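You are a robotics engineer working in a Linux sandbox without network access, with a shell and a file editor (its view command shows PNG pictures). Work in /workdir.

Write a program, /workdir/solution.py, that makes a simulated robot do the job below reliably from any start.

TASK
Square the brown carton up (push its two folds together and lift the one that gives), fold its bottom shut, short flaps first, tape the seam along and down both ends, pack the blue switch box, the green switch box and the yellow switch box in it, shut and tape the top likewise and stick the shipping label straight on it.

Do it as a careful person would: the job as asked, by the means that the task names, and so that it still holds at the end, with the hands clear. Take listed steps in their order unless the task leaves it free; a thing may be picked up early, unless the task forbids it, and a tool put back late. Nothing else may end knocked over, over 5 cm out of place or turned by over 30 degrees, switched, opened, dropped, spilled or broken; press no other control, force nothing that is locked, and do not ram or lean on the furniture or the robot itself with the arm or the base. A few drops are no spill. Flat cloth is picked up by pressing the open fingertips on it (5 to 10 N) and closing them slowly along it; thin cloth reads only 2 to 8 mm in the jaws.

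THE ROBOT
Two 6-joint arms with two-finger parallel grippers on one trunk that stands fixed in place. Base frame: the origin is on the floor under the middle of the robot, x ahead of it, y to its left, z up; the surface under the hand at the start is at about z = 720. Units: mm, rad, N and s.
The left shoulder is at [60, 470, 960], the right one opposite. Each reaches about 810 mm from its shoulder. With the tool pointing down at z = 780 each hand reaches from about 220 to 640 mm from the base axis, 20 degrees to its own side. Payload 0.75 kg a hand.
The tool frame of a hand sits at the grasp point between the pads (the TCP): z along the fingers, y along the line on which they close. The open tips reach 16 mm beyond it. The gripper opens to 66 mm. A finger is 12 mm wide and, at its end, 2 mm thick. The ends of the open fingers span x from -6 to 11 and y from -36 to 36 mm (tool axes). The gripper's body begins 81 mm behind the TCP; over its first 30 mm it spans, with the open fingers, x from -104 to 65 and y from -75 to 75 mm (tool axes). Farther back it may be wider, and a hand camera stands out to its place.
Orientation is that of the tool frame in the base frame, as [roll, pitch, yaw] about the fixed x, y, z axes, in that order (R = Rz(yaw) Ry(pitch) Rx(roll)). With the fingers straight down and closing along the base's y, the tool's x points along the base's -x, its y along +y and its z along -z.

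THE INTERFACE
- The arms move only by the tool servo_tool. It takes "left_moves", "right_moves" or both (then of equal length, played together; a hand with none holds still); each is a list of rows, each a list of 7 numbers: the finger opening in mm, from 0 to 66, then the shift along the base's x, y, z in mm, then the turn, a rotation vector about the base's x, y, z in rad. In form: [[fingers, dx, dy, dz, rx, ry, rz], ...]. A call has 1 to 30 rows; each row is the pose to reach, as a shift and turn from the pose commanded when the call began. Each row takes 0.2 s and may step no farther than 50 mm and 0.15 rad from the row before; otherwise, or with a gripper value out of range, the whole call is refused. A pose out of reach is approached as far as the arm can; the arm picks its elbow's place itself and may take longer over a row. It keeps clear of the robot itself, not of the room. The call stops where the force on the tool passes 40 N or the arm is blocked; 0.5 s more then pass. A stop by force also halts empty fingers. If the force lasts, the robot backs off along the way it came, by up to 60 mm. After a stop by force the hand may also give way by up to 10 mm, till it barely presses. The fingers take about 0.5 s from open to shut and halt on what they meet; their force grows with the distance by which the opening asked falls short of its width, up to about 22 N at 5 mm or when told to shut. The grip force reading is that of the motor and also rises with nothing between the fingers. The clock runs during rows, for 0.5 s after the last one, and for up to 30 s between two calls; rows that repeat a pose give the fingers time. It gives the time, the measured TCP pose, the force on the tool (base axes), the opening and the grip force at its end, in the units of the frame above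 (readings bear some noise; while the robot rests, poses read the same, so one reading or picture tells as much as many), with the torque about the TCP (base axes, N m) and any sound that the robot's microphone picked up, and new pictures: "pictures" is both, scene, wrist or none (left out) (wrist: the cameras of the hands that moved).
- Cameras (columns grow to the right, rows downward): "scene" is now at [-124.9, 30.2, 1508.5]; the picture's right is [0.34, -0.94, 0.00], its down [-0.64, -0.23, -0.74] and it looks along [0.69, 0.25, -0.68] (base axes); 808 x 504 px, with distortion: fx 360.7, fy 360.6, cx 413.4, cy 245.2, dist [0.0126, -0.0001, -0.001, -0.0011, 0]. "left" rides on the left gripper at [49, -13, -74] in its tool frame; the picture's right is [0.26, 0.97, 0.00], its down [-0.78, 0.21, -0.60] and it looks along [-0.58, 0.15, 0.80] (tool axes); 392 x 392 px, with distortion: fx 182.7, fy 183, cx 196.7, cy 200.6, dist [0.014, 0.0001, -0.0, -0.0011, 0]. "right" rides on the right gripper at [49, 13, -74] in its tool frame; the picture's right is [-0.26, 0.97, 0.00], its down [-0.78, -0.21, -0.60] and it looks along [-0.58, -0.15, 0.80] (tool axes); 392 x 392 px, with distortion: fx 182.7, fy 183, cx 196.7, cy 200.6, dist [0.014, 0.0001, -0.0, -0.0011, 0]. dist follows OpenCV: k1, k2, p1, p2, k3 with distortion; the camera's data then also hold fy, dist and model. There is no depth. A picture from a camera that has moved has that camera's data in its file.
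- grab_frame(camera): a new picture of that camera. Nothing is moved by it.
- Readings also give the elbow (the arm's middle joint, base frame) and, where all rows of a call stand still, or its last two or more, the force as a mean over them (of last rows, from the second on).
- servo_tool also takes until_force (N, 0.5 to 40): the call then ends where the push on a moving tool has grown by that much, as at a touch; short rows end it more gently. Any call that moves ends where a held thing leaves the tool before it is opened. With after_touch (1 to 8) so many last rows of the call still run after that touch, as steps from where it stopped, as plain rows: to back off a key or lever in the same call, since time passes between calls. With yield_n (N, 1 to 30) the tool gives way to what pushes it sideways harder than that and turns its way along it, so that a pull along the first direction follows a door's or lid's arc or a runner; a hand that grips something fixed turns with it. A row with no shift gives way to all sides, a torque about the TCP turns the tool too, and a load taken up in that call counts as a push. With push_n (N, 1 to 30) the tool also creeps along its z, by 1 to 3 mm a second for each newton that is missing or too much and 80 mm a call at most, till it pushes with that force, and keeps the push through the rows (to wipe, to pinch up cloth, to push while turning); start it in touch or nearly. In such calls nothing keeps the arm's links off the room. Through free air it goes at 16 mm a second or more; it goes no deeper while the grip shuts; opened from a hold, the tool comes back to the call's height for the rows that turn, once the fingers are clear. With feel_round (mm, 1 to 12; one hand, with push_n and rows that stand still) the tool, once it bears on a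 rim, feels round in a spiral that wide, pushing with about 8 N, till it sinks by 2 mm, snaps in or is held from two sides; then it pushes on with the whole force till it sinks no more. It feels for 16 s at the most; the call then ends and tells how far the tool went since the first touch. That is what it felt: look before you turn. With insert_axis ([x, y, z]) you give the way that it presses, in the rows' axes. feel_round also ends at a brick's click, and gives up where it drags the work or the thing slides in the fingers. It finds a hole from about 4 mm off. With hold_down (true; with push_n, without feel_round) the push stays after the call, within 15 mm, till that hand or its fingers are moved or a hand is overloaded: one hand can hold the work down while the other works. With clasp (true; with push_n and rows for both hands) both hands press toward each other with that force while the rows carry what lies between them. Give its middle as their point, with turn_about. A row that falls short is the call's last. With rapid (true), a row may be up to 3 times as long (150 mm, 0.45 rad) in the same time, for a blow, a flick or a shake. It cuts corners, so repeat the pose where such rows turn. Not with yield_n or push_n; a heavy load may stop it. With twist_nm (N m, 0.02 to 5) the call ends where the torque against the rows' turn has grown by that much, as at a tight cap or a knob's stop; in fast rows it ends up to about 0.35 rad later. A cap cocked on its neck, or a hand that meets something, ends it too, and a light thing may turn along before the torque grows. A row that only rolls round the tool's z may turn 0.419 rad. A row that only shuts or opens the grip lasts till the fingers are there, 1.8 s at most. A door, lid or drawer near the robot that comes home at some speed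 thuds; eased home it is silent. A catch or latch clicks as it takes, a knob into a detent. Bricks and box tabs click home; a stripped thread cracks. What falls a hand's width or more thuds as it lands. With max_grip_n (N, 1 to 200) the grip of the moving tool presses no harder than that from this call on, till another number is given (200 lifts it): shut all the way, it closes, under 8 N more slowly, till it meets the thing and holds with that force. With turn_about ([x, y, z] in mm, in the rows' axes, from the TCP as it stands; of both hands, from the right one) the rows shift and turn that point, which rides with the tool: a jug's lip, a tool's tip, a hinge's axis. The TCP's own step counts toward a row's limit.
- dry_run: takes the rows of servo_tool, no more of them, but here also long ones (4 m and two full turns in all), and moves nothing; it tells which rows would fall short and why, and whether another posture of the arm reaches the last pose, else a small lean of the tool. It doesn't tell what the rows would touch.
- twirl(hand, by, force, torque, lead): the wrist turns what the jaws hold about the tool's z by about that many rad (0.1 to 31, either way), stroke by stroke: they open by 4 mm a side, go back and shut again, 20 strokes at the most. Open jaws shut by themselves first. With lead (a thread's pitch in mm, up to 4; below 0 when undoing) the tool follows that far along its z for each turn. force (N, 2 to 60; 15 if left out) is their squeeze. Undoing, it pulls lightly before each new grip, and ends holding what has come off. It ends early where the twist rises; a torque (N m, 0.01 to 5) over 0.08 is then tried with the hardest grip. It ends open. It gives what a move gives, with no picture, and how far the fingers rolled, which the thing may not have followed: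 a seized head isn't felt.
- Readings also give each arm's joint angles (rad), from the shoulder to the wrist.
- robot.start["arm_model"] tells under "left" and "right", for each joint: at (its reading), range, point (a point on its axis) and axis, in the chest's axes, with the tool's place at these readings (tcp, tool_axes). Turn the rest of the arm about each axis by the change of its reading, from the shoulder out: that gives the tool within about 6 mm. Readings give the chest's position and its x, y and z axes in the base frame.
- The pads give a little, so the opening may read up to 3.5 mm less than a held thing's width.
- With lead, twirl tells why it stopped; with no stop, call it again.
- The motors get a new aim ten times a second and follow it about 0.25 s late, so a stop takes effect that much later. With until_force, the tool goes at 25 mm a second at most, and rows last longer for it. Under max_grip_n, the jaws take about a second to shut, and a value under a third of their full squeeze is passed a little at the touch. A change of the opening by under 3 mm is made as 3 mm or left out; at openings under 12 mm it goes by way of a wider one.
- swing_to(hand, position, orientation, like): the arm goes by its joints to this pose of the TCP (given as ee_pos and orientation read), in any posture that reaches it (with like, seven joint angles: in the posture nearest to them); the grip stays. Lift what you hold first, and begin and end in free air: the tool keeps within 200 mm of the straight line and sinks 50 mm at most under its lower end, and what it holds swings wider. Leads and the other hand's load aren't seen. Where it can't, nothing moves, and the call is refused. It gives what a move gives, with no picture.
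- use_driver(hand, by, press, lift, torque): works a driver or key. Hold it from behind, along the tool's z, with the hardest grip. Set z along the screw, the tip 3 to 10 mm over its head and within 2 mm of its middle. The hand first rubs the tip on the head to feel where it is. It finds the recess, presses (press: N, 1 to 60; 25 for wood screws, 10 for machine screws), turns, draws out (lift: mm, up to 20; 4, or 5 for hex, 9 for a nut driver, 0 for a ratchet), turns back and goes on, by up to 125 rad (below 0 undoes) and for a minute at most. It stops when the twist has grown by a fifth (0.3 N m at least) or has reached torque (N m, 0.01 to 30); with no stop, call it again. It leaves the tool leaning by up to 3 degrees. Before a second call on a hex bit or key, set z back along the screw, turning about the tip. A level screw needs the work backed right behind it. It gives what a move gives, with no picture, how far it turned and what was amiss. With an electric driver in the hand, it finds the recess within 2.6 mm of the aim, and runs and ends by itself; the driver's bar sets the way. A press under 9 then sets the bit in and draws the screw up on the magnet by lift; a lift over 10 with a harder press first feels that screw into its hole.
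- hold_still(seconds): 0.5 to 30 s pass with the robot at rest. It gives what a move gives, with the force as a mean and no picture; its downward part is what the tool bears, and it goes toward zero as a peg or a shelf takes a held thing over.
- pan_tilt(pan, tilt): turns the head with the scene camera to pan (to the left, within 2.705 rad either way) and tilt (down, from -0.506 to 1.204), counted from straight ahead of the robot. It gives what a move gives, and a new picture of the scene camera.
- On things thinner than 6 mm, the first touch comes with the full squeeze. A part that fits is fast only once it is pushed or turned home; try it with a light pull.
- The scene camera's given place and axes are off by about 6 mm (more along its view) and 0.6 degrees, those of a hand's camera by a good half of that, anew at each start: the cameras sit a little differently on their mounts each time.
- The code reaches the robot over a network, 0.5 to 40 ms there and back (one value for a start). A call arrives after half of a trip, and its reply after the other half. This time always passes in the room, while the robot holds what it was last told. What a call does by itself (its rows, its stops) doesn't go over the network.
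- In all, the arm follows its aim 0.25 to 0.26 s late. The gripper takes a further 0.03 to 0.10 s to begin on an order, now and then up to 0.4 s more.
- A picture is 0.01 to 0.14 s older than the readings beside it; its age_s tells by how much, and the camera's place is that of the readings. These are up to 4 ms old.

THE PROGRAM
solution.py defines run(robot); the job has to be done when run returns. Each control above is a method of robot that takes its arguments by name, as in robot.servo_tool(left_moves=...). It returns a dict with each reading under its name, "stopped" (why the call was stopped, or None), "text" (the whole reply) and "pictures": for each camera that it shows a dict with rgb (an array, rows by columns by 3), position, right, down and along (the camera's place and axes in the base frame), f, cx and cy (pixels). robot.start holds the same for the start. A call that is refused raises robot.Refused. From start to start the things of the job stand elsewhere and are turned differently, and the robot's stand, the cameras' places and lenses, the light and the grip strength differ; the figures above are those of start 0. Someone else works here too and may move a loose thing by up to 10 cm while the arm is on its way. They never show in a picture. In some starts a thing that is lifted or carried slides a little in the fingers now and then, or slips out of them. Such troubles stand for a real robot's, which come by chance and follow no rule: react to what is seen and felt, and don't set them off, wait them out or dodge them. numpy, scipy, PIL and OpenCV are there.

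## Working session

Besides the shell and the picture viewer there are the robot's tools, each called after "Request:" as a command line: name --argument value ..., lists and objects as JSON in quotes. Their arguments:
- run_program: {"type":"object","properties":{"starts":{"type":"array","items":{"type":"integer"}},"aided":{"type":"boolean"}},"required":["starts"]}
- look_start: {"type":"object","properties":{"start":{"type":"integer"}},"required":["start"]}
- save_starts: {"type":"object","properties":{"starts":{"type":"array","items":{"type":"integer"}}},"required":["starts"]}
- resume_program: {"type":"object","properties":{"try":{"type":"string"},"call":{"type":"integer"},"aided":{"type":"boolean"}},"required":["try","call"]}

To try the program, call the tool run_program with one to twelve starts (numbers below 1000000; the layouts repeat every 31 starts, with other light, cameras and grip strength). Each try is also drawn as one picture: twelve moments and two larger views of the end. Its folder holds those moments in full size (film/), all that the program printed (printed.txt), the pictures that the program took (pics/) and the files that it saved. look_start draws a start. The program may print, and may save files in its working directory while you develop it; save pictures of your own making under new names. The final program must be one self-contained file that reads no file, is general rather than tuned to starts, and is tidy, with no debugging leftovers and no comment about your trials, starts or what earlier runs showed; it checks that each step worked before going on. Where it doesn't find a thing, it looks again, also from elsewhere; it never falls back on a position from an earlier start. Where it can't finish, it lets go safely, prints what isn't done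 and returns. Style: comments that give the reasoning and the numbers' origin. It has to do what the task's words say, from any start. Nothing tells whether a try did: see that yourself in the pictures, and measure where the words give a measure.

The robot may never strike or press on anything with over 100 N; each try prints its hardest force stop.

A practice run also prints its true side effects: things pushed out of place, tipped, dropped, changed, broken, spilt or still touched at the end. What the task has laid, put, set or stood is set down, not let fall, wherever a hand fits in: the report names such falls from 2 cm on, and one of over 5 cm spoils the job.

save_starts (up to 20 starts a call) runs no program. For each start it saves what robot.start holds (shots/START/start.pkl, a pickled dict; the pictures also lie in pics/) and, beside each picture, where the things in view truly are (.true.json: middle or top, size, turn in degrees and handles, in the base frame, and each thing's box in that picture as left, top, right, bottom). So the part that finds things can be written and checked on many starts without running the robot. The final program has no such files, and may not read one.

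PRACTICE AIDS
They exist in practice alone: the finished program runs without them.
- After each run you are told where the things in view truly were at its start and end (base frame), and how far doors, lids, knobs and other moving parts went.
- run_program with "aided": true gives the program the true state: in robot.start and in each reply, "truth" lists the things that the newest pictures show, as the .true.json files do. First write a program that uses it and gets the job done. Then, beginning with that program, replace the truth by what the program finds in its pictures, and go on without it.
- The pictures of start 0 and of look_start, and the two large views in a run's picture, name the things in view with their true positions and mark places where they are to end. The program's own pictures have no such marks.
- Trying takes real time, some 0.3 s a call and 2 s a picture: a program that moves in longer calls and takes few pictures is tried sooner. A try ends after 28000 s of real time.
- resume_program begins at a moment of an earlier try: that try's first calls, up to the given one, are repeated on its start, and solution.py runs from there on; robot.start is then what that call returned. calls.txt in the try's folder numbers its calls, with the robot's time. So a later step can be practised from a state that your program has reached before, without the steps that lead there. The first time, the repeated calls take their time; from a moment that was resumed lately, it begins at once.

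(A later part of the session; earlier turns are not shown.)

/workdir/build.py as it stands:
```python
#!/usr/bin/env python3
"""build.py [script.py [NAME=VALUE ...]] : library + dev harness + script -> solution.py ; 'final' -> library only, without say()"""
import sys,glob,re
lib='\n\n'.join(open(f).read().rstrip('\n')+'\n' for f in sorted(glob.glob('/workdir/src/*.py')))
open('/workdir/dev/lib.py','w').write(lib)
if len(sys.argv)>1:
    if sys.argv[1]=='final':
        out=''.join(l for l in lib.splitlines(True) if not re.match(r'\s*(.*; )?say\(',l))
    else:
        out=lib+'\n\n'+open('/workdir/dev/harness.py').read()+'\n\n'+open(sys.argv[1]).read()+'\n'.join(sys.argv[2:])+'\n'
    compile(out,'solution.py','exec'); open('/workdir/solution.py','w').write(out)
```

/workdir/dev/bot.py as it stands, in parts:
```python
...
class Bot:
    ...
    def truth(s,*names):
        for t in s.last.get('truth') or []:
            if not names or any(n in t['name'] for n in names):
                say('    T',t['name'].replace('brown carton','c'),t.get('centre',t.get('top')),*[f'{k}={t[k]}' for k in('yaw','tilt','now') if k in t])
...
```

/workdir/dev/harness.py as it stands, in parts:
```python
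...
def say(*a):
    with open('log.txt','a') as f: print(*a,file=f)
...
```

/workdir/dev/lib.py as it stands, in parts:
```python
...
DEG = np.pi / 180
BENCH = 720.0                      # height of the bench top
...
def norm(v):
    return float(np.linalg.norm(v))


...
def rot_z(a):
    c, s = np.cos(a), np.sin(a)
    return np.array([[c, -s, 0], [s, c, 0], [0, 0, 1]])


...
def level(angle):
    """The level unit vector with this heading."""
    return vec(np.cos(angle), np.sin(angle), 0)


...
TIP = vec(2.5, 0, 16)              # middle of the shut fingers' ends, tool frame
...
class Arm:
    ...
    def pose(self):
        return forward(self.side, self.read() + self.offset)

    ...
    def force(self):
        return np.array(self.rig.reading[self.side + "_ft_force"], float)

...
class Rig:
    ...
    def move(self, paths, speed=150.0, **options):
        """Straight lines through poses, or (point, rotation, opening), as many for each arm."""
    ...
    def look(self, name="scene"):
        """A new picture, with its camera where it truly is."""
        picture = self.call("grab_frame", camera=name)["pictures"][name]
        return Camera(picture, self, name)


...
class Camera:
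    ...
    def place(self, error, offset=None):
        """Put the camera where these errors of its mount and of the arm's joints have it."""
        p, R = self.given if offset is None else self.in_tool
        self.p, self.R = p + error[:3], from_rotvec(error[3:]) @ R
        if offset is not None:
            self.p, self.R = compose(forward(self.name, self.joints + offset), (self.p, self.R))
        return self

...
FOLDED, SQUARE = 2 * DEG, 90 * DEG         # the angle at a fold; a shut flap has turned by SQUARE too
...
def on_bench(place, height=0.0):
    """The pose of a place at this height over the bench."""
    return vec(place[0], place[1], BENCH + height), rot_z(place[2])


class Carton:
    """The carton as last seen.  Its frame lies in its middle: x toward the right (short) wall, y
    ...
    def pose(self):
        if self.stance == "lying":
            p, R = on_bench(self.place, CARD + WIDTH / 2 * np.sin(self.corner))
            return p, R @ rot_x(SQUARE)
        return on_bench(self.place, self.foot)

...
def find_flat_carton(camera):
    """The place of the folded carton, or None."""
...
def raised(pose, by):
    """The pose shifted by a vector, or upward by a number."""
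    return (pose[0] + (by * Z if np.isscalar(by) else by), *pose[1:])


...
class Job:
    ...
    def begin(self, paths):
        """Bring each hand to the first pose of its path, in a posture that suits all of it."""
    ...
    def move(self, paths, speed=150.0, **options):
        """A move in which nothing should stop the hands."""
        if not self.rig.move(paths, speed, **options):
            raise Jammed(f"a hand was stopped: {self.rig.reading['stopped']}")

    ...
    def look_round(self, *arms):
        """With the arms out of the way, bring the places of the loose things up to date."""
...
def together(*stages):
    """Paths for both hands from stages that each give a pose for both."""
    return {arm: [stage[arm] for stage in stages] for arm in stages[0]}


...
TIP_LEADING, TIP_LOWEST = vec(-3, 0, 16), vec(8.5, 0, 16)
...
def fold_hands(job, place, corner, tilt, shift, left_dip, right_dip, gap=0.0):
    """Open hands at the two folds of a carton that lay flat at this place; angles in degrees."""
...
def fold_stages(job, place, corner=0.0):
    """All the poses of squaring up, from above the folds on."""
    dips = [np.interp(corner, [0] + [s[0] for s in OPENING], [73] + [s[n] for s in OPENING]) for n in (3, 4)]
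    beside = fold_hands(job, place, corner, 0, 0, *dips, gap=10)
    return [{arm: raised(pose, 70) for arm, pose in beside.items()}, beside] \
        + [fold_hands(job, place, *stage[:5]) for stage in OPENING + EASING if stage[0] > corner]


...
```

Request:
run_program --starts '[9,12,19,22]' --aided true

```text
start 9: the program ran to its end; ended at 732 s after 313 calls; force stops 0; side effects: none; picture: runs/078_start9/film.png
truly, at the start (base frame, mm): brown carton middle [378.0, -150.0, 722.0], turned -90.0 degrees; blue switch box middle [373.0, 15.0, 743.0], turned 2.0 degrees; brown carton inside top [333.0, -150.0, 803.0], turned -90.0 degrees; green switch box middle [379.0, 101.0, 743.0], turned -1.0 degrees; yellow switch box middle [373.0, 187.0, 743.0], turned 1.0 degrees; shipping label middle [533.0, 100.0, 795.0], turned -90.0 degrees; brown carton back top flap middle [469.0, -310.0, 731.0], turned to 0.0 degrees (shut 90.0, open 0.0); brown carton back wall middle [378.0, -310.0, 731.0], turned to 178.0 degrees (shut 90.0, open 0.0); brown carton front top flap middle [469.0, -150.0, 722.0], turned to 0.0 degrees (shut 90.0, open 0.0); brown carton left top flap middle [465.0, -120.0, 728.0], turned to 0.0 degrees (shut 90.0, open 0.0); brown carton left wall middle [378.0, -120.0, 728.0], turned to 2.0 degrees (shut 90.0, open 0.0); brown carton back bottom flap middle [287.0, -310.0, 731.0], turned to 0.0 degrees (shut 90.0, open 0.0); brown carton front bottom flap middle [287.0, -150.0, 722.0], turned to 0.0 degrees (shut 90.0, open 0.0); brown carton left bottom flap middle [291.0, -120.0, 728.0], turned to 0.0 degrees (shut 90.0, open 0.0); label feeder middle [559.0, 100.0, 757.0], turned -90.0 degrees; red tape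 gun middle [412.0, -538.0, 749.0], turned 6.0 degrees
truly, at the end (base frame, mm): brown carton middle [361.0, -127.0, 722.0], turned -87.0 degrees; blue switch box middle [636.0, -203.0, 743.0], turned 54.0 degrees; brown carton inside top [316.0, -129.0, 803.0], turned -87.0 degrees; green switch box middle [379.0, 101.0, 743.0], turned -1.0 degrees; yellow switch box middle [373.0, 187.0, 743.0], turned 1.0 degrees; shipping label middle [533.0, 100.0, 795.0], turned -90.0 degrees; red tape gun middle [412.0, -538.0, 749.0], turned 6.0 degrees; brown carton right wall middle [371.0, -317.0, 725.0], turned to 2.0 degrees (shut 90.0, open 0.0); brown carton back bottom flap middle [279.0, -292.0, 731.0], turned to 0.2 degrees (shut 90.0, open 0.0); brown carton back wall middle [370.0, -286.0, 731.0], turned to 178.0 degrees (shut 90.0, open 0.0)
truly, parts that move: brown carton back top flap turns from 90 (shut) to 0 (open) degrees: 0 at the start, -0.1 to 0.2 on the way, 0.2 at the end; brown carton back wall turns from 90 (shut) to 0 (open) degrees: 178 at the start, 178 to 178 on the way, 178 at the end; brown carton front top flap turns from 90 (shut) to 0 (open) degrees: 0 at the start, 0 to 0.8 on the way, 0.5 at the end; brown carton left top flap turns from 90 (shut) to 0 (open) degrees: 0 at the start, -0.4 to 0 on the way, -0.2 at the end; brown carton left wall turns from 90 (shut) to 0 (open) degrees: 2 at the start, 2 to 2 on the way, 2 at the end; brown carton back bottom flap turns from 90 (shut) to 0 (open) degrees: 0 at the start, 0 to 0.3 on the way, 0.2 at the end; brown carton front bottom flap turns from 90 (shut) to 0 (open) degrees: 0 at the start, 0 to 0.2 on the way, 0.1 at the end; brown carton left bottom flap turns from 90 (shut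) to 0 (open) degrees: 0 at the start, 0 to 0.3 on the way, 0.1 at the end
Stopped, because it did not work.  Not done: squaring the carton up, standing it bottom up.

start 12: the program ran to its end; ended at 741 s after 318 calls; force stops 1, the hardest at 40 N; side effects: none; picture: runs/078_start12/film.png
truly, at the start (base frame, mm): brown carton middle [409.0, -220.0, 722.0], turned 7.0 degrees; blue switch box middle [366.0, -22.0, 743.0], turned 16.0 degrees; brown carton inside top [414.0, -264.0, 803.0], turned 7.0 degrees; green switch box middle [403.0, 72.0, 743.0], turned 4.0 degrees; yellow switch box middle [325.0, 186.0, 743.0], turned -175.0 degrees; shipping label middle [553.0, 87.0, 795.0], turned -88.0 degrees; brown carton left bottom flap middle [390.0, -310.0, 728.0], turned to 0.0 degrees (shut 90.0, open 0.0); brown carton left wall middle [379.0, -224.0, 728.0], turned to 2.0 degrees (shut 90.0, open 0.0); brown carton front bottom flap middle [420.0, -311.0, 722.0], turned to 0.0 degrees (shut 90.0, open 0.0); brown carton left top flap middle [368.0, -137.0, 728.0], turned to 0.0 degrees (shut 90.0, open 0.0); brown carton front top flap middle [398.0, -129.0, 722.0], turned to 0.0 degrees (shut 90.0, open 0.0); brown carton back bottom flap middle [579.0, -291.0, 731.0], turned to 0.0 degrees (shut 90.0, open 0.0); brown carton back wall middle [568.0, -201.0, 731.0], turned to 178.0 degrees (shut 90.0, open 0.0); red tape gun middle [427.0, -507.0, 749.0], turned 0.0 degrees; label feeder middle [579.0, 88.0, 757.0], turned -88.0 degrees; brown carton back top flap middle [557.0, -110.0, 731.0], turned to 0.0 degrees (shut 90.0, open 0.0)
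truly, at the end (base frame, mm): brown carton middle [376.0, -50.0, 722.0], turned -86.0 degrees; blue switch box middle [310.0, -444.0, 743.0], turned -25.0 degrees; brown carton inside top [332.0, -53.0, 803.0], turned -86.0 degrees; green switch box middle [632.0, -428.0, 743.0], turned 34.0 degrees; yellow switch box middle [325.0, 186.0, 743.0], turned -175.0 degrees; shipping label middle [553.0, 87.0, 795.0], turned -88.0 degrees; red tape gun middle [427.0, -507.0, 749.0], turned 0.0 degrees
truly, parts that move: brown carton left bottom flap turns from 90 (shut) to 0 (open) degrees: 0 at the start, 0 to 0.1 on the way, 0.1 at the end; brown carton left wall turns from 90 (shut) to 0 (open) degrees: 2 at the start, 2 to 2 on the way, 2 at the end; brown carton front bottom flap turns from 90 (shut) to 0 (open) degrees: 0 at the start, 0 to 0.1 on the way, 0.1 at the end; brown carton left top flap turns from 90 (shut) to 0 (open) degrees: 0 at the start, 0 to 0.5 on the way, 0.1 at the end; brown carton front top flap turns from 90 (shut) to 0 (open) degrees: 0 at the start, -0.1 to 0.1 on the way, 0.1 at the end; brown carton back bottom flap turns from 90 (shut) to 0 (open) degrees: 0 at the start, 0 to 0.3 on the way, 0.3 at the end; brown carton back wall turns from 90 (shut) to 0 (open) degrees: 178 at the start, 178 to 178 on the way, 178 at the end; brown carton back top flap turns from 90 (shut) to 0 (open) degrees: 0 at the start, 0 to 0.3 on the way, 0.3 at the end
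Stopped, because a hand was stopped: stopped in row 2 (right hand): the force on the tool passed its limit at 40 N (the readings are from after the stop); the commanded pose is now the measured one.  Not done: squaring the carton up, standing it bottom up.

start 19: the program ran to its end; ended at 749 s after 319 calls; force stops 0; side effects: none; picture: runs/078_start19/film.png
truly, at the start (base frame, mm): brown carton middle [418.0, -219.0, 722.0], turned -100.0 degrees; blue switch box middle [342.0, -35.0, 743.0], turned 3.0 degrees; brown carton inside top [374.0, -212.0, 803.0], turned -100.0 degrees; green switch box middle [335.0, 62.0, 743.0], turned -1.0 degrees; yellow switch box middle [402.0, 139.0, 743.0], turned 8.0 degrees; shipping label middle [522.0, 21.0, 795.0], turned -92.0 degrees; brown carton back top flap middle [481.0, -392.0, 731.0], turned to 0.0 degrees (shut 90.0, open 0.0); brown carton back wall middle [391.0, -377.0, 731.0], turned to 178.0 degrees (shut 90.0, open 0.0); brown carton front top flap middle [508.0, -234.0, 722.0], turned to 0.0 degrees (shut 90.0, open 0.0); brown carton back bottom flap middle [301.0, -361.0, 731.0], turned to 0.0 degrees (shut 90.0, open 0.0); brown carton left top flap middle [509.0, -204.0, 728.0], turned to 0.0 degrees (shut 90.0, open 0.0); brown carton left wall middle [423.0, -189.0, 728.0], turned to 2.0 degrees (shut 90.0, open 0.0); label feeder middle [548.0, 20.0, 757.0], turned -92.0 degrees; brown carton front bottom flap middle [328.0, -204.0, 722.0], turned to 0.0 degrees (shut 90.0, open 0.0); brown carton left bottom flap middle [337.0, -175.0, 728.0], turned to 0.0 degrees (shut 90.0, open 0.0); leaflet middle [772.0, -313.0, 853.0], turned -90.0 degrees
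truly, at the end (base frame, mm): blue switch box middle [633.0, -206.0, 743.0], turned 55.0 degrees; brown carton inside top [315.0, -172.0, 803.0], turned -82.0 degrees; green switch box middle [335.0, 62.0, 743.0], turned -1.0 degrees; yellow switch box middle [402.0, 139.0, 743.0], turned 8.0 degrees; shipping label middle [522.0, 21.0, 795.0], turned -92.0 degrees; brown carton right bottom flap middle [300.0, -366.0, 725.0], turned to -0.0 degrees (shut 90.0, open 0.0); brown carton back bottom flap middle [292.0, -337.0, 731.0], turned to 0.3 degrees (shut 90.0, open 0.0); brown carton right wall middle [387.0, -354.0, 725.0], turned to 2.0 degrees (shut 90.0, open 0.0); red tape gun middle [527.0, -615.0, 749.0], turned 2.0 degrees; brown carton back wall middle [382.0, -324.0, 731.0], turned to 178.0 degrees (shut 90.0, open 0.0)
truly, parts that move: brown carton back top flap turns from 90 (shut) to 0 (open) degrees: 0 at the start, 0 to 0.3 on the way, 0.3 at the end; brown carton back wall turns from 90 (shut) to 0 (open) degrees: 178 at the start, 178 to 178 on the way, 178 at the end; brown carton front top flap turns from 90 (shut) to 0 (open) degrees: 0 at the start, 0 to 0.1 on the way, 0.1 at the end; brown carton back bottom flap turns from 90 (shut) to 0 (open) degrees: 0 at the start, 0 to 0.3 on the way, 0.3 at the end; brown carton left top flap turns from 90 (shut) to 0 (open) degrees: 0 at the start, 0 to 0 on the way, 0 at the end; brown carton left wall turns from 90 (shut) to 0 (open) degrees: 2 at the start, 2 to 2 on the way, 2 at the end; brown carton front bottom flap turns from 90 (shut) to 0 (open) degrees: 0 at the start, 0 to 0.3 on the way, 0.3 at the end; brown carton left bottom flap turns from 90 (shut) to 0 (open) degrees: 0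 at the start, -0.1 to 0.4 on the way, -0.1 at the end
Stopped, because a hand was stopped: stopped in row 2 (right hand): the arm was blocked (hand on something outside); the commanded pose is now the measured one.  Not done: squaring the carton up, standing it bottom up.

start 22: the program ran to its end; ended at 740 s after 322 calls; force stops 0; side effects: none; picture: runs/078_start22/film.png
truly, at the start (base frame, mm): brown carton middle [483.0, 10.0, 722.0], turned -99.0 degrees; blue switch box middle [287.0, 55.0, 743.0], turned -92.0 degrees; brown carton inside top [439.0, 17.0, 803.0], turned -99.0 degrees; green switch box middle [397.0, 218.0, 743.0], turned -6.0 degrees; yellow switch box middle [416.0, 320.0, 743.0], turned 11.0 degrees; shipping label middle [562.0, 293.0, 795.0], turned -105.0 degrees; brown carton left bottom flap middle [402.0, 53.0, 728.0], turned to 0.0 degrees (shut 90.0, open 0.0); brown carton front bottom flap middle [393.0, 24.0, 722.0], turned to 0.0 degrees (shut 90.0, open 0.0); label feeder middle [587.0, 287.0, 757.0], turned -105.0 degrees; brown carton back bottom flap middle [369.0, -134.0, 731.0], turned to 0.0 degrees (shut 90.0, open 0.0); brown carton left wall middle [488.0, 40.0, 728.0], turned to 2.0 degrees (shut 90.0, open 0.0); brown carton back wall middle [459.0, -148.0, 731.0], turned to 178.0 degrees (shut 90.0, open 0.0); brown carton left top flap middle [574.0, 27.0, 728.0], turned to 0.0 degrees (shut 90.0, open 0.0); brown carton front top flap middle [574.0, -4.0, 722.0], turned to 0.0 degrees (shut 90.0, open 0.0); brown carton back top flap middle [549.0, -162.0, 731.0], turned to 0.0 degrees (shut 90.0, open 0.0)
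truly, at the end (base frame, mm): blue switch box middle [287.0, 55.0, 743.0], turned -92.0 degrees; brown carton inside top [421.0, -22.0, 803.0], turned -90.0 degrees; green switch box middle [397.0, 218.0, 743.0], turned -6.0 degrees; yellow switch box middle [416.0, 320.0, 743.0], turned 11.0 degrees; shipping label middle [562.0, 293.0, 795.0], turned -105.0 degrees; red tape gun middle [446.0, -430.0, 749.0], turned 19.0 degrees
truly, parts that move: brown carton left bottom flap turns from 90 (shut) to 0 (open) degrees: 0 at the start, -0.1 to 0.1 on the way, 0 at the end; brown carton front bottom flap turns from 90 (shut) to 0 (open) degrees: 0 at the start, 0 to 0.3 on the way, 0.2 at the end; brown carton back bottom flap turns from 90 (shut) to 0 (open) degrees: 0 at the start, 0 to 0.5 on the way, 0.4 at the end; brown carton left wall turns from 90 (shut) to 0 (open) degrees: 2 at the start, 2 to 2.1 on the way, 2 at the end; brown carton back wall turns from 90 (shut) to 0 (open) degrees: 178 at the start, 177.9 to 178 on the way, 178 at the end; brown carton left top flap turns from 90 (shut) to 0 (open) degrees: 0 at the start, 0 to 0.2 on the way, 0.1 at the end; brown carton front top flap turns from 90 (shut) to 0 (open) degrees: 0 at the start, 0 to 0.1 on the way, 0.1 at the end; brown carton back top flap turns from 90 (shut) to 0 (open) degrees: 0 at the start, 0 to 0.5 on the way, 0.4 at the end
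Stopped, because it did not work.  Not done: squaring the carton up, standing it bottom up.
```

```bash
cd /workdir; for s in 9 22; do echo "-- $s"; grep -v "T#\|found" runs/078_start$s/log.txt | cut -c1-130 | sed -n '1,44p'; done
```

```text
-- 9
== STEP 0 finding the things call 0
   mount [-9.3  2.9  3.8] 0.5
   mount [ 4.4 -3.  -3.6] 0.7
   survey 0.53 [-0.3  0.3 -0.4 -0.9  1.8  1.2] [ 0.6  0.2 -0.2 -1.  -1.2 -5.6]
== STEP 1 squaring the carton up call 44
   room 4.3 [ 380.6 -227.7  -89.5] [array([ 360., -208.,  -90.])]
   shift blue [372.9  15.1   1.7] ('right', array([ 640., -200.,   55.]))
   box blue [375.3  17.2   2.8] 1.0
#48 y_box.take_box R 374 18 779 e -1 1 -3 a0 F -0 1 2 w66 |  
   box blue [374.7  16.7   2.9] 1.0
#50 y_box.take_box R 373 17 745 e -1 0 -2 a0 F 1 1 1 w66 |  
#51 y_box.take_box R 374 16 745 e -1 -0 -2 a0 F -1 -3 3 w52 |  
#52 e_box.back_off R 374 17 848 e -1 0 1 a0 F 0 0 -4 w52 |  
#54 x.set_box_down R 640 -201 762 e 0 -1 0 a0 F 0 0 -1 w52 |  
   tight 55 rry_box.set_box_down r furn -15 arms 737 things 99
#55 x.set_box_down R 639 -202 743 e -1 -2 -4 a1 F -6 -2 1 w52 |  
#56 ox_down.let_go R 640 -201 744 e -0 -1 -3 a0 F -5 -1 1 w66 |  
#57 _down.back_off R 641 -201 837 e 1 -1 0 a0 F 1 1 -2 w66 |  
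   room 1.3 [ 380.7 -227.7  -89.5] [array([ 360., -208.,  -90.])]
   slide 2 of 2 (array([322., -63., 746.]), 80) (array([ 387., -310.,  751.]), 80)
#61 slide.begin L 323 -68 799 e 1 -4 -1 a0 F 1 -0 0 w0 |  
#63 slide.begin R 386 -308 801 e -1 2 -4 a0 F 0 0 2 w0 |  
#65 oom_made.slide L 322 -64 740 e -0 -0 -1 a1 F 0 -1 1 w0 | R 387 -308 746 e -0 2 -0 a0 F -0 0 2 w0 |  
#66 oom_made.slide L 320 -61 728 e -1 2 -1 a1 F -3 8 20 w0 | R 383 -311 733 e -4 -1 -1 a1 F -5 -4 18 w0 |  
#67 oom_made.slide L 307 -43 729 e 4 0 1 a0 F 6 -7 5 w0 | R 366 -293 734 e 1 -3 1 a0 F 5 -2 5 w0 |  
#68 oom_made.slide L 307 -42 729 e 4 1 1 a0 F 2 -2 3 w0 | R 366 -293 734 e 1 -3 1 a0 F 2 0 2 w0 |  
#69 oom_made.slide L 303 -43 789 e 1 0 0 a0 F 0 0 -3 w0 | R 367 -290 792 e 2 0 -2 a0 F -0 0 -3 w0 |  
   room 0.7 [ 367.9 -214.2  -90.2] []
#74 quare_up.begin L 370 -6 793 e 2 1 -1 a0 F -2 1 1 w66 |  
#76 quare_up.begin R 365 -420 792 e -2 -0 -2 a0 F 2 -0 -0 w66 |  
#78 step.square_up L 368 -7 723 e -0 0 -1 a0 F -2 3 3 w66 | R 368 -419 723 e 1 0 -1 a0 F -1 -0 1 w66 |  
#79 are_up.squeeze L 367 -22 727 e -2 -5 4 a1 F -3 5 2 w66 | R 368 -408 723 e 0 1 -1 a0 F -0 -2 -0 w66 |  
#80 nexpr>.squeeze L 347 -43 734 e -22 -26 10 a3 F -2 1 0 w66 | R 365 -394 723 e -2 15 -1 a2 F -0 -0 0 w66 |  
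#81 step.square_up L 368 7 794 e -0 -1 0 a0 F 3 -5 -2 w66 | R 368 -490 784 e 1 -0 0 a0 F -0 -0 -2 w66 |  
   room 0.3 [ 367.2 -192.7  -89.3] []
#89 step.square_up L 364 15 725 e -1 -0 1 a0 F -2 4 2 w66 | R 370 -397 723 e 0 1 -1 a0 F -1 0 2 w66 |  
#90 are_up.squeeze L 360 -1 728 e -5 -6 5 a1 F -3 4 1 w66 | R 370 -386 722 e 1 2 -1 a0 F -1 -1 2 w66 |  
#91 nexpr>.squeeze L 346 -17 732 e -19 -21 9 a3 F -1 2 1 w66 | R 369 -373 723 e -1 15 -1 a2 F -1 0 0 w66 |  
#92 step.square_up L 364 29 795 e 0 -1 1 a0 F 2 -4 -2 w66 | R 369 -468 785 e -1 0 1 a0 F 0 0 -3 w66 |  
   room 1.3 [ 366.2 -173.6  -88.1] [array([ 360., -208.,  -85.])]
   slide 2 of 2 (array([364.,  -8., 746.]), 80) (array([ 376., -306.,  751.]), 80)
#98 slide.begin L 365 -11 800 e 1 -2 0 a0 F -3 5 1 w0 |  
#100 slide.begin R 375 -311 804 e -1 -5 -0 a1 F 1 0 1 w0 |  
#102 oom_made.slide L 364 -9 742 e 0 -1 1 a0 F 0 -1 1 w0 | R 375 -309 748 e -1 -3 1 a0 F 0 -0 1 w0 |  
-- 22
== STEP 0 finding the things call 0
   mount [ 2.9 -2.  -3.6] 0.4
   mount [-5.   0.2  8.1] 0.8
   survey 0.63 [-1.2  0.  -0.   2.   0.4  2.4] [ 1.3  0.2 -0.4 -2.1 -1.7  1. ]
== STEP 1 squaring the carton up call 44
   room 1.1 [474.8 -66.5 -98.4] []
#49 step.square_up L 503 137 723 e -2 -2 -1 a0 F -3 2 1 w66 | R 444 -271 723 e -1 -1 -0 a1 F -3 -1 1 w66 |  
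#50 are_up.squeeze L 500 125 726 e -4 -4 2 a1 F -3 5 3 w66 | R 446 -258 724 e -0 2 0 a0 F -4 -3 2 w66 |  
#51 nexpr>.squeeze L 498 117 729 e -6 -12 6 a2 F -0 9 5 w66 | R 446 -256 725 e -0 3 1 a1 F -4 -10 1 w66 |  
#52 step.square_up L 507 154 793 e -0 1 -1 a0 F 5 -3 -3 w66 | R 435 -340 785 e 0 -1 1 a0 F 4 0 -3 w66 |  
   room 2.7 [474.1 -62.  -98.2] []
#60 step.square_up L 503 142 723 e -1 -1 -1 a0 F -4 2 1 w66 | R 444 -265 724 e -1 0 0 a0 F -3 -2 3 w66 |  
#61 are_up.squeeze L 501 130 724 e -1 -3 1 a0 F -3 5 2 w66 | R 446 -254 724 e -1 1 1 a0 F -4 -5 1 w66 |  
#62 nexpr>.squeeze L 500 126 726 e -2 -8 3 a2 F 0 11 5 w66 | R 446 -254 725 e 0 1 1 a0 F -4 -10 0 w66 |  
#63 nexpr>.squeeze L 499 124 727 e -3 -10 4 a2 F -1 9 5 w66 | R 448 -252 752 e 1 1 1 a1 F -1 -8 -3 w66 |  
#64 nexpr>.squeeze L 500 123 728 e -2 -10 4 a3 F 4 12 6 w66 | R 448 -251 753 e 2 1 2 a1 F -2 -15 -2 w66 |  
#65 nexpr>.squeeze L 480 91 736 e -23 -41 12 a6 F 4 11 10 w66 | R 445 -236 758 e -1 17 7 a2 F 1 -13 -2 w66 |  
#66 step.square_up L 506 159 794 e -0 1 0 a0 F 5 -2 -2 w66 | R 435 -331 812 e 0 1 1 a0 F 4 1 -3 w66 |  
   room 2.8 [464.8 -35.5 -97.3] [array([468., -88., -90.])]
   slide 3 of 3 (array([491., 130., 746.]), 80) (array([ 452., -166.,  751.]), 80)
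#72 slide.begin L 488 128 802 e -3 -1 2 a0 F -4 3 -0 w0 |  
#74 slide.begin R 453 -166 806 e 1 -1 1 a0 F -2 -2 1 w0 |  
#76 oom_made.slide L 489 130 742 e -2 1 0 a0 F -0 0 0 w0 | R 453 -167 747 e 1 -1 1 a0 F 1 1 1 w0 |  
#77 oom_made.slide L 487 133 729 e -4 4 -1 a1 F -10 8 19 w0 | R 450 -170 734 e -2 -4 -0 a1 F -5 -5 18 w0 |  
#78 oom_made.slide L 487 112 728 e 6 7 -0 a1 F -2 6 11 w0 | R 461 -192 734 e -2 1 0 a0 F 2 5 3 w0 |  
#79 oom_made.slide L 480 87 729 e 8 8 0 a1 F -3 8 14 w0 | R 473 -219 735 e -1 1 0 a0 F 2 5 3 w0 |  
#80 oom_made.slide L 480 86 729 e 8 8 0 a1 F -3 6 11 w0 | R 472 -219 734 e -1 1 0 a0 F 2 2 2 w0 |  
#81 oom_made.slide L 472 78 788 e -0 -0 -1 a0 F 2 -1 -2 w0 | R 473 -220 794 e 0 0 -0 a0 F 0 -0 -2 w0 |  
   room 0.5 [474.6 -82.1 -92.3] []
#86 quare_up.begin L 481 127 793 e -2 2 -1 a0 F -2 1 -0 w66 |  
#88 quare_up.begin R 468 -286 795 e 2 1 1 a0 F -3 -0 -0 w66 |  
#90 step.square_up L 483 126 724 e 0 1 0 a0 F -3 2 2 w66 | R 464 -288 725 e -2 -1 1 a0 F -4 -1 1 w66 |  
#91 are_up.squeeze L 482 111 726 e -1 -4 3 a1 F -3 5 2 w66 | R 466 -274 725 e -1 3 1 a1 F -4 -4 2 w66 |  
#92 nexpr>.squeeze L 480 108 727 e -3 -7 3 a2 F -1 9 4 w66 | R 466 -274 725 e -1 3 1 a1 F -2 -8 1 w66 |  
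#93 nexpr>.squeeze L 475 99 730 e -7 -16 7 a2 F 1 5 5 w66 | R 463 -268 754 e -3 7 2 a2 F -1 -7 -2 w66 |  
#94 step.square_up L 483 140 794 e -1 -0 0 a0 F 5 -2 -2 w66 | R 464 -355 813 e 0 0 2 a0 F 4 1 -1 w66 |  
   room 2.7 [475.3 -66.2 -90.6] [array([468., -88., -90.])]
   slide 2 of 2 (array([481., 100., 746.]), 80) (array([ 478., -198.,  751.]), 80)
#100 slide.begin L 479 96 801 e -3 -4 2 a0 F -2 2 1 w0 |  
#102 slide.begin R 478 -195 807 e -1 3 2 a0 F -2 -1 0 w0 |  
#104 oom_made.slide L 479 99 744 e -3 -1 2 a0 F -0 0 2 w0 | R 476 -195 747 e -2 3 1 a0 F 1 0 2 w0 |  
#105 oom_made.slide L 476 102 728 e -5 2 -2 a1 F -5 4 15 w0 | R 473 -198 734 e -5 0 -1 a1 F -8 -5 20 w0 |  
#106 oom_made.slide L 477 83 729 e 5 5 1 a1 F -2 6 12 w0 | R 471 -215 734 e -2 4 1 a0 F 4 5 5 w0 |  
#107 oom_made.slide L 478 83 729 e 5 5 1 a1 F -2 3 12 w0 | R 471 -215 735 e -2 5 1 a0 F 2 4 3 w0 |  
```

```bash
cd /workdir; for s in 12 19; do echo "-- $s"; grep -B7 -A2 "TROUBLE" runs/078_start$s/log.txt | grep -v "T#\|found" | cut -c1-150 | head -24;  grep "room\|shift\|   slide" runs/078_start$s/log.txt | head -9| cut -c1-150; done; grep -n "== STEP" runs/078*/log.txt; grep -n "quare_up.begin L" runs/078*/log.txt | awk -F: '!s[$1]++' | cut -c1-60
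```

```text
-- 12
#172 step.square_up L 367 99 723 e 0 1 -1 a0 F -3 4 6 w66 | R 406 -312 724 e 1 1 1 a0 F -2 -1 2 w66 |  
#173 are_up.squeeze L 365 85 723 e -2 -2 -1 a0 F -2 6 1 w66 | R 403 -300 724 e -1 3 0 a0 F -2 -3 1 w66 |  
#174 nexpr>.squeeze L 366 85 724 e -2 -3 -0 a0 F -2 12 -1 w66 | R 404 -301 723 e -0 2 -0 a1 F -1 -12 1 w66 |  
#175 nexpr>.squeeze L 368 84 725 e 0 -4 1 a0 F -3 12 0 w66 | R 406 -300 752 e 1 0 0 a1 F 2 -9 -2 w66 |  
#176 nexpr>.squeeze L 368 84 725 e 0 -4 1 a0 F -4 20 -2 w66 | R 405 -301 752 e 1 0 0 a0 F 2 -19 -2 w66 |  
#177 nexpr>.squeeze L 368 84 724 e 0 0 0 a0 F 0 0 -1 w66 | R 405 -301 752 e 0 0 0 a0 F 1 0 -0 w66 |  stopped in row 2 (right hand): the arm was blocke
   TROUBLE a hand was stopped: stopped in row 2 (right hand): the arm was blocked (hand on something outside); the commanded pose is now the measured 
#178 ithdraw.let_go R 406 -302 752 e 1 -1 0 a0 F -0 -2 -2 w66 |  
#179 epeat.withdraw R 409 -298 907 e 3 2 5 a1 F 0 1 -2 w66 |  
--
   room 0.5 [ 392.1 -143.9  -86.5] []
#215 quare_up.begin L 379 60 794 e -0 -3 0 a0 F -2 3 2 w66 |  
#217 quare_up.begin R 404 -350 791 e -1 -2 -3 a0 F 0 -1 1 w66 |  
#219 step.square_up L 379 63 724 e -0 0 -0 a0 F -2 2 2 w66 | R 405 -350 723 e 1 -1 -1 a0 F -4 -3 6 w66 |  
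#220 are_up.squeeze L 377 45 727 e -4 -8 3 a1 F -3 3 1 w66 | R 407 -349 723 e 3 -10 -0 a2 F -10 -9 15 w64 |  
#221 nexpr>.squeeze L 374 42 728 e 0 0 0 a0 F -0 0 1 w66 | R 407 -342 724 e 0 0 0 a0 F 1 1 0 w66 |  stopped in row 2 (right hand): the force on the to
   TROUBLE a hand was stopped: stopped in row 2 (right hand): the force on the tool passed its limit at 40 N (the readings are from after the stop); t
#222 ithdraw.let_go R 407 -344 724 e 0 -2 -0 a1 F 0 0 -3 w66 |  
#223 epeat.withdraw R 412 -345 878 e 5 -3 4 a1 F -0 0 -2 w66 |  
   room 7.8 [ 493.8 -202.7    7.6] [array([ 384., -160.,  -85.])]
   shift blue [369.7 -17.9  15.9] ('right', array([ 320. , -440. ,  -23.4]))
   room 4.8 [ 493.8 -202.6    7.6] [array([ 384., -160.,  -85.])]
   shift green [405.5  77.8   4.7] ('right', array([ 640. , -420. ,   34.9]))
   room 1.8 [ 493.8 -202.6    7.6] [array([ 384., -148.,  -85.])]
   slide 10 of 10 (array([ 312., -119.,  746.]), 72) (array([ 583., -189.,  751.]), 80)
   room 0.1 [ 385.8 -160.5  -79.7] []
   room 0.2 [ 378.  -131.9  -80.5] []
   room 0.2 [ 376.  -124.6  -80.2] []
-- 19
#274 step.square_up L 344 -36 723 e -2 0 -0 a1 F -3 5 4 w66 | R 409 -442 723 e -1 2 -1 a0 F -2 0 2 w66 |  
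#275 are_up.squeeze L 346 -47 725 e -2 -1 1 a0 F -2 7 2 w66 | R 408 -431 723 e -0 3 -1 a0 F 2 -4 -3 w66 |  
#276 nexpr>.squeeze L 346 -47 725 e -1 -1 1 a0 F -3 14 -0 w66 | R 407 -432 723 e -2 2 -1 a0 F 4 -11 -3 w66 |  
#277 nexpr>.squeeze L 347 -48 726 e -0 -2 2 a0 F -3 12 1 w66 | R 407 -431 750 e -1 1 -1 a0 F 4 -11 -3 w66 |  
#278 nexpr>.squeeze L 347 -49 726 e -1 -2 2 a1 F -5 24 -0 w66 | R 405 -432 750 e -3 -1 -1 a1 F 3 -21 -1 w66 |  
#279 nexpr>.squeeze L 348 -49 727 e 0 0 0 a0 F -1 0 -0 w66 | R 407 -434 750 e 0 0 0 a0 F 2 -0 0 w66 |  stopped in row 2 (right hand): the arm was bloc
   TROUBLE a hand was stopped: stopped in row 2 (right hand): the arm was blocked (hand on something outside); the commanded pose is now the measured 
#280 ithdraw.let_go R 406 -433 751 e -1 0 0 a0 F 2 0 -2 w66 |  
#281 epeat.withdraw R 409 -433 906 e 2 1 6 a1 F 0 -1 -2 w66 |  
   room 4.5 [ 412.3 -294.4  -99. ] [array([ 360., -244.,  -85.])]
   shift blue [346.9 -34.8   4.4] ('right', array([ 640., -200.,   55.]))
   room 1.5 [ 412.3 -294.4  -99. ] [array([ 360., -244.,  -85.])]
   slide 3 of 4 (array([ 379., -117.,  747.]), 60) (array([ 404., -377.,  751.]), 80)
   room 1.5 [ 386.3 -263.1  -89.9] [array([ 372., -244.,  -80.])]
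   slide 3 of 3 (array([387., -94., 747.]), 65) (array([ 392., -397.,  751.]), 80)
   room 0.4 [ 376.4 -247.4  -79.2] []
   room 1.4 [ 368.5 -223.7  -78.7] [array([ 372., -244.,  -80.])]
   slide 2 of 2 (array([337., -60., 746.]), 72) (array([ 400., -354.,  751.]), 80)
runs/078_start12/log.txt:1:== STEP 0 finding the things call 0
runs/078_start12/log.txt:7:== STEP 1 squaring the carton up call 44
runs/078_start19/log.txt:1:== STEP 0 finding the things call 0
runs/078_start19/log.txt:7:== STEP 1 squaring the carton up call 44
runs/078_start22/log.txt:1:== STEP 0 finding the things call 0
runs/078_start22/log.txt:7:== STEP 1 squaring the carton up call 44
runs/078_start9/log.txt:1:== STEP 0 finding the things call 0
runs/078_start9/log.txt:7:== STEP 1 squaring the carton up call 44
runs/078_start12/log.txt:61:#97 quare_up.begin L 350 39 796 
runs/078_start19/log.txt:48:#88 quare_up.begin L 335 -46 793
runs/078_start22/log.txt:43:#86 quare_up.begin L 481 127 793
runs/078_start9/log.txt:37:#74 quare_up.begin L 370 -6 793 e
```

```bash
cd /workdir; grep -l "squeeze" runs/0[0-7]*/log.txt | tr '\n' ' '; echo; grep -h -A12 "square_up L" runs/053_start1/log.txt | cut -c1-150 | head -24; ls runs | sed -n '8,56p' | tr '\n' ' '
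```

```text
runs/051_start1/log.txt runs/052_start1/log.txt runs/053_start1/log.txt runs/077_start19/log.txt runs/077_start22/log.txt runs/078_start12/log.txt runs/078_start19/log.txt runs/078_start22/log.txt runs/078_start9/log.txt 
#46 square_up L 372 56 722 e 0 1 -1 a0 F -3 2 3 w66 | R 396 -359 725 e -1 2 1 a1 F -5 -1 5 w66 |  
#47 <genexpr>.squeeze L 371 42 723 e -1 -0 -0 a0 F -2 6 1 w66 | R 397 -346 725 e 1 3 1 a0 F -2 -3 0 w66 |  
#48 <genexpr>.squeeze L 371 42 723 e -1 -0 -0 a0 F -2 13 1 w66 | R 398 -346 725 e 1 3 1 a0 F -1 -12 3 w66 |  
#49 <genexpr>.squeeze L 372 41 725 e 0 -2 1 a0 F -2 13 -0 w66 | R 397 -346 752 e 0 1 0 a0 F 3 -9 -2 w66 |  
#50 <genexpr>.squeeze L 372 40 725 e -0 -2 1 a0 F -2 16 -2 w66 | R 394 -345 752 e -2 2 0 a0 F 1 -13 -1 w66 |  
#51 <genexpr>.squeeze L 372 40 725 e -0 -3 1 a0 F -2 22 -2 w66 | R 395 -346 752 e -1 1 0 a0 F 4 -20 0 w66 |  
#52 <genexpr>.squeeze L 375 42 725 e 3 -1 2 a1 F 1 8 -2 w66 | R 398 -339 791 e 3 -4 0 a1 F 0 -9 -2 w66 |  
#53 <genexpr>.squeeze L 376 27 728 e 3 -1 4 a1 F -2 7 0 w66 | R 395 -317 836 e 1 0 0 a0 F -0 -5 0 w66 |  
#54 <genexpr>.squeeze L 379 12 728 e 5 -0 4 a1 F 1 2 0 w66 | R 394 -287 868 e 1 0 1 a1 F 1 -3 1 w66 |  
#55 <genexpr>.squeeze L 379 3 727 e 5 2 2 a1 F -0 4 0 w66 | R 393 -253 882 e 3 -1 1 a1 F -2 -4 6 w66 |  
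#56 <genexpr>.squeeze L 377 -9 784 e 2 -3 1 a0 F 3 -1 -4 w66 | R 392 -242 883 e 3 2 2 a0 F -2 -4 4 w66 |  
#57 <genexpr>.squeeze L 374 -40 853 e -3 -1 1 a0 F -1 1 -4 w66 | R 387 -239 882 e -2 5 0 a1 F 3 0 -2 w66 |  
#58 <genexpr>.squeeze L 379 -76 892 e -0 1 -3 a0 F -3 7 -0 w66 | R 390 -242 883 e 0 1 -0 a0 F 3 -1 -1 w66 |  
--
#63 square_up L 373 26 798 e -0 -0 1 a0 F 3 -3 -3 w66 | R 393 -303 944 e -0 1 2 a0 F 0 0 -2 w66 |  
   T#66 s wall [86.] bot ? ? ? 0 top ? ? ? ? mid ? yaw -87 tilt 0
     found lying [ 382.8 -118.2  -86.7] corner 87 flaps [0. 0. 0. 0.] share 0.96
   T#69 s wall [86.] bot 0 0 0 0 top ? 0 0 -0 mid [ 378.  -118.   803.5] yaw -87 tilt 0
#70 stand_up R 293 -124 889 e 0 -1 -1 a0 F -0 -2 1 w66 |  
   T#71 s wall [86.] bot 0 0 0 0 top ? 0 0 -0 mid [ 378.  -118.   803.5] yaw -87 tilt 0
#72 stand_up R 294 -124 914 e 1 -0 2 a0 F 1 1 -2 w3 |  
   T#73 s wall [85.] bot 0 0 -25 0 top ? 0 0 -0 mid [ 381.  -117.5  806.5] yaw -88 tilt 3
#74 stand_up R 472 -181 953 e 1 -1 3 a1 F -3 -2 3 w2 |  
   T#75 s wall [59.] bot 0 0 0 0 top 4 ? 0 0 mid [ 388. -183.  851.] yaw -60 tilt 90
008_start15 008_start3 009_start1 009_start10 009_start26 010_start1 011_start1 012_start1 013_start1 014_start1 015_start1 016_start1 017_start1 018_start1 019_start1 020_start1 021_start1 022_start1 023_start1 024_start1 025_start1 026_start1 027_start1 028_start1 029_start1 030_start1 031_start1 032_start1 033_start1 034_start1 035_start1 036_start1 037_start1 038_start1 039_start1 040_start1 041_start1 042_start1 043_start1 044_start1 045_start1 046_start1 047_start1 048_start1 049_start11 049_start12 049_start16 049_start19 049_start2 
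```

```bash
cd /workdir; grep -n "slide L" runs/078_start{12,19}/log.txt | awk -F'[:#]' '{print $1,$4}' | cut -c1-40 | sed -n '1,400p' | awk '{print $1,$2}' | tr '\n' ' ' | sed 's/runs.078_//g;s/.log.txt//g' | cut -c1-900; cat > dev/q1.py <<'E'
SPY=()
ZL,ZR,DL,DR,LIFT=0.5,9.1,73,73,8
def wall(rig):
    rig.look(); t={k:v for k,v in rig.truth.items() if v['n']==rig.n}
    w=[t[k]['now'] if 'back' not in k else 180-t[k]['now'] for k in ('c left wall','c right wall','c back wall') if k in t]
    return w[0] if w else -1
def hands_at(job,place,corner,gap,zl,zr,dl,dr):
    h=fold_hands(job,place,corner,0,0,dl,dr,gap)
    p,R,o=h[job.left]; p[2]=BENCH+zl-(R@TIP_LOWEST)[2]
    p,R,o=h[job.right]; p[2]=BENCH+zr+160*(np.sin(corner*DEG)-np.sin(2*DEG))-(R@TIP_LEADING)[2]
    return h
def trial(rig,job,zl,zr,dl,dr,lift):
    cam=job.look_round(); place=find_flat_carton(cam); job.carton=Carton('lying',place,FOLDED)
    b=hands_at(job,place,2,10,2,zr,dl,dr); up={a:raised(p,70) for a,p in b.items()}
    job.begin(together(up,b,*fold_stages(job,place)[3:])); job.left.point=job.right.point=TIP_LEADING
    job.move(together(b),80); way=level(place[2]); L,R=job.left,job.right
    say('TRIAL',zl,zr,dl,dr,lift)
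    def go(h,n,down=3):
        job.move(together(h),40,push={L:n*way-down*Z,R:-n*way},rest=1)
        s=[(a.pose[0]+a.pose[1]@TIP_LEADING-on_bench(place)[0])@rot_z(place[2]) for a in (L,R)]
        say('   N',n,s[0],s[1],'span %.1f'%norm(s[1]-s[0]),'F',L.force@rot_z(place[2]),R.force@rot_z(place[2]))
    flat=hands_at(job,place,2,0,zl,zr,dl,dr); go(flat,3); go(flat,9)
    lf=hands_at(job,place,2+lift,0,zl,zr,dl,dr); w=0
    for n in (9,13,17,21,25):
        go(lf,n,2); w=wall(rig); say('   wall',w)
        if w>4: break
    go(flat if w<=4 else lf,3)
    job.move({L:[raised(L.target,-10*way),raised(L.target,70*Z-20*way)],R:[raised(R.target,10*way),raised(R.target,70*Z+20*way)]},80)
    job.left.point=job.right.point=TIP
    return w>4
TRIALS=[(0.5,5.4,73,73,8),(0.5,11,73,73,8),(0.5,9.1,73,73,8),(0.5,9.1,66,66,8)]
def main(rig,job):
    for t in TRIALS:
        if trial(rig,job,*t): break
E
python3 build.py dev/q1.py
```

```text
start12 80 start12 81 start12 82 start12 83 start12 84 start12 85 start12 86 start12 87 start12 88 start12 89 start12 90 start12 91 start12 92 start12 136 start12 137 start12 138 start12 139 start12 140 start12 141 start12 205 start12 206 start12 207 start12 208 start12 209 start12 210 start12 259 start12 260 start12 261 start12 262 start12 263 start12 264 start12 297 start12 298 start12 299 start12 300 start12 301 start12 302 start19 66 start19 67 start19 68 start19 69 start19 70 start19 71 start19 78 start19 79 start19 80 start19 81 start19 82 start19 83 start19 105 start19 106 start19 107 start19 108 start19 109 start19 131 start19 132 start19 133 start19 134 start19 135 start19 157 start19 158 start19 159 start19 160 start19 161 start19 183 start19 184 start19 185 start19 186 start19 187 start19 209 start19 210 start19 211 start19 212 start19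 213 start19 235 start19 236 start19 237 s
```

Request:
resume_program --try "078_start9" --call 69 --aided true

```text
start 9: the program ran to its end; ended at 225 s after 56 calls; force stops 0; side effects: none; picture: runs/079_start9/film.png
truly, at the start (base frame, mm): brown carton middle [378.0, -150.0, 722.0], turned -90.0 degrees; blue switch box middle [373.0, 15.0, 743.0], turned 2.0 degrees; brown carton inside top [333.0, -150.0, 803.0], turned -90.0 degrees; green switch box middle [379.0, 101.0, 743.0], turned -1.0 degrees; yellow switch box middle [373.0, 187.0, 743.0], turned 1.0 degrees; shipping label middle [533.0, 100.0, 795.0], turned -90.0 degrees; brown carton back top flap middle [469.0, -310.0, 731.0], turned to 0.0 degrees (shut 90.0, open 0.0); brown carton back wall middle [378.0, -310.0, 731.0], turned to 178.0 degrees (shut 90.0, open 0.0); brown carton front top flap middle [469.0, -150.0, 722.0], turned to 0.0 degrees (shut 90.0, open 0.0); brown carton left top flap middle [465.0, -120.0, 728.0], turned to 0.0 degrees (shut 90.0, open 0.0); brown carton left wall middle [378.0, -120.0, 728.0], turned to 2.0 degrees (shut 90.0, open 0.0); brown carton back bottom flap middle [287.0, -310.0, 731.0], turned to 0.0 degrees (shut 90.0, open 0.0); brown carton front bottom flap middle [287.0, -150.0, 722.0], turned to 0.0 degrees (shut 90.0, open 0.0); brown carton left bottom flap middle [291.0, -120.0, 728.0], turned to 0.0 degrees (shut 90.0, open 0.0); label feeder middle [559.0, 100.0, 757.0], turned -90.0 degrees; red tape gun middle [412.0, -538.0, 749.0], turned 6.0 degrees
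truly, at the end (base frame, mm): brown carton middle [361.0, -158.0, 722.0], turned -89.0 degrees; blue switch box middle [636.0, -203.0, 743.0], turned 54.0 degrees; brown carton inside top [316.0, -159.0, 803.0], turned -89.0 degrees; green switch box middle [379.0, 101.0, 743.0], turned -1.0 degrees; yellow switch box middle [373.0, 187.0, 743.0], turned 1.0 degrees; shipping label middle [533.0, 100.0, 795.0], turned -90.0 degrees; brown carton left wall middle [360.0, -128.0, 728.0], turned to 2.0 degrees (shut 90.0, open 0.0); red tape gun middle [412.0, -538.0, 749.0], turned 6.0 degrees; brown carton right wall middle [363.0, -348.0, 725.0], turned to 2.0 degrees (shut 90.0, open 0.0); brown carton left bottom flap middle [273.0, -129.0, 728.0], turned to 0.2 degrees (shut 90.0, open 0.0); brown carton left top flap middle [447.0, -127.0, 728.0], turned to 0.0 degrees (shut 90.0, open 0.0); brown carton back wall middle [363.0, -318.0, 731.0], turned to 178.0 degrees (shut 90.0, open 0.0); brown carton right bottom flap middle [276.0, -349.0, 725.0], turned to -0.0 degrees (shut 90.0, open 0.0); brown carton right top flap middle [451.0, -347.0, 725.0], turned to 0.0 degrees (shut 90.0, open 0.0); brown carton front bottom flap middle [269.0, -159.0, 722.0], turned to 0.2 degrees (shut 90.0, open 0.0); brown carton front top flap middle [452.0, -157.0, 722.0], turned to -0.0 degrees (shut 90.0, open 0.0)
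truly, parts that move: brown carton back top flap turns from 90 (shut) to 0 (open) degrees: 0 at the start, 0 to 0 on the way, 0 at the end; brown carton back wall turns from 90 (shut) to 0 (open) degrees: 178 at the start, 172.1 to 178 on the way, 178 at the end; brown carton front top flap turns from 90 (shut) to 0 (open) degrees: 0 at the start, 0 to 0 on the way, -0 at the end; brown carton left top flap turns from 90 (shut) to 0 (open) degrees: 0 at the start, 0 to 0 on the way, 0 at the end; brown carton left wall turns from 90 (shut) to 0 (open) degrees: 2 at the start, 2 to 7.9 on the way, 2 at the end; brown carton back bottom flap turns from 90 (shut) to 0 (open) degrees: 0 at the start, 0 to 0 on the way, 0 at the end; brown carton front bottom flap turns from 90 (shut) to 0 (open) degrees: 0 at the start, 0 to 0.2 on the way, 0.2 at the end; brown carton left bottom flap turns from 90 (shut) to 0 (open) degrees: 0 at the start, 0 to 0.3 on the way, 0.2 at the end
```

```bash
cd /workdir; grep -v "T#\|^#\|tight" runs/079*/log.txt | cut -c1-150
```

```text
match 0.0
resumed /workdir/runs/078_start9 69
TRIAL 0.5 5.4 73 73 8
   N 3 [-194.     2.1    3.7] [187.4  -0.7   4.1] span 381.5 F [-8.2 -3.5  7. ] [ 1.  -0.4  0.9]
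   N 9 [-193.1    2.4    3.3] [187.1  -0.1   4.5] span 380.2 F [-13.6  -3.8   4.2] [ 6.9 -1.   0.7]
   N 9 [-192.1    3.4    3.6] [187.4  -3.8  26.8] span 380.2 F [-7.2  1.2  6. ] [ 6.7  1.3 -3.5]
   wall 2.0
   N 13 [-191.9    3.2    3.7] [187.   -3.6  26.9] span 379.6 F [-9.9  2.2  4. ] [10.4  1.3 -1.4]
   wall 2.0
   N 17 [-191.9    3.2    3.7] [186.8  -4.4  26.7] span 379.5 F [-15.1  -0.5   2.1] [14.2  1.8 -0.5]
   wall 2.0
   N 21 [-191.8    3.5    4.1] [186.8  -4.4  26.7] span 379.3 F [-18.7  -1.5   0.7] [16.5  0.  -0.6]
   wall 2.0
   N 25 [-191.2    2.6    4.1] [187.3  -4.2  26.8] span 379.2 F [-21.2  -0.8  -0.9] [19.5 -0.5 -0.4]
   wall 2.0
   N 3 [-191.1    3.     3.9] [189.   -1.6   4.9] span 380.1 F [-3.9 -0.7 11.2] [ 1.3 -1.   1.1]
TRIAL 0.5 11 73 73 8
   N 3 [-194.     1.3    3.9] [188.2   0.5  10.6] span 382.3 F [-8.3 -2.7  7.3] [0.2 0.  0.9]
   N 9 [-192.7    0.7    4. ] [187.4  -0.9  10.3] span 380.1 F [-10.8  -2.8   2.8] [ 6.  -2.   1.2]
   N 9 [-179.8  -16.6    4.6] [177.7  -3.4  33.7] span 359.0 F [-2.  -1.4  1.4] [-0.9  1.9 -2.4]
   wall 2.0
   N 13 [-175.5  -21.6    5.4] [173.4  -7.9  34.1] span 350.4 F [-0.9  0.2 -0.3] [-0.5 -0.1 -1.6]
   wall 2.0
   N 17 [-168.5  -26.4    8.2] [168.4  -9.1  34.2] span 338.3 F [-1.4 -1.1 -0.5] [ 0.6  1.4 -1.9]
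   wall 2.0
   N 21 [-160.8  -34.6   10.6] [163.2  -9.5  35. ] span 325.9 F [-0.5 -0.8 -0.6] [ 0.5  1.2 -1.8]
   wall 2.0
   N 25 [-154.6  -40.5   12.4] [158.9 -11.5  35.1] span 315.6 F [-0.1 -0.9 -1.6] [ 0.7 -0.6 -1.9]
   wall 2.0
   N 3 [-187.7   -3.2    4.7] [186.8  -1.1  11.6] span 374.6 F [0.5 0.5 0.5] [ 0.1 -2.5  6.1]
TRIAL 0.5 9.1 73 73 8
   N 3 [-193.9    2.4    3.9] [187.4  -1.1   9.1] span 381.4 F [-11.1  -3.6   8.7] [1.6 1.  0.8]
   N 9 [-192.4    3.     3.8] [188.2  -2.    9.2] span 380.7 F [-13.3  -3.7   5.9] [ 7.3 -0.3  0.1]
   N 9 [-192.     2.3    4.3] [187.3  -3.   30.2] span 380.2 F [-12.   -2.6   2.5] [ 6.2  1.6 -3.4]
   wall 2.0
   N 13 [-190.4    3.3    4.8] [188.   -2.3  31.2] span 379.3 F [-7.8  2.2  0.6] [10.4  2.6 -1.9]
   wall 7.9
   N 3 [-191.5    3.2    3.9] [188.3  -2.8  31.3] span 380.8 F [-1.4  1.5  6.8] [ 2.9  0.1 -1.3]
calls 125 sim 225 real 179 cpu 16
```

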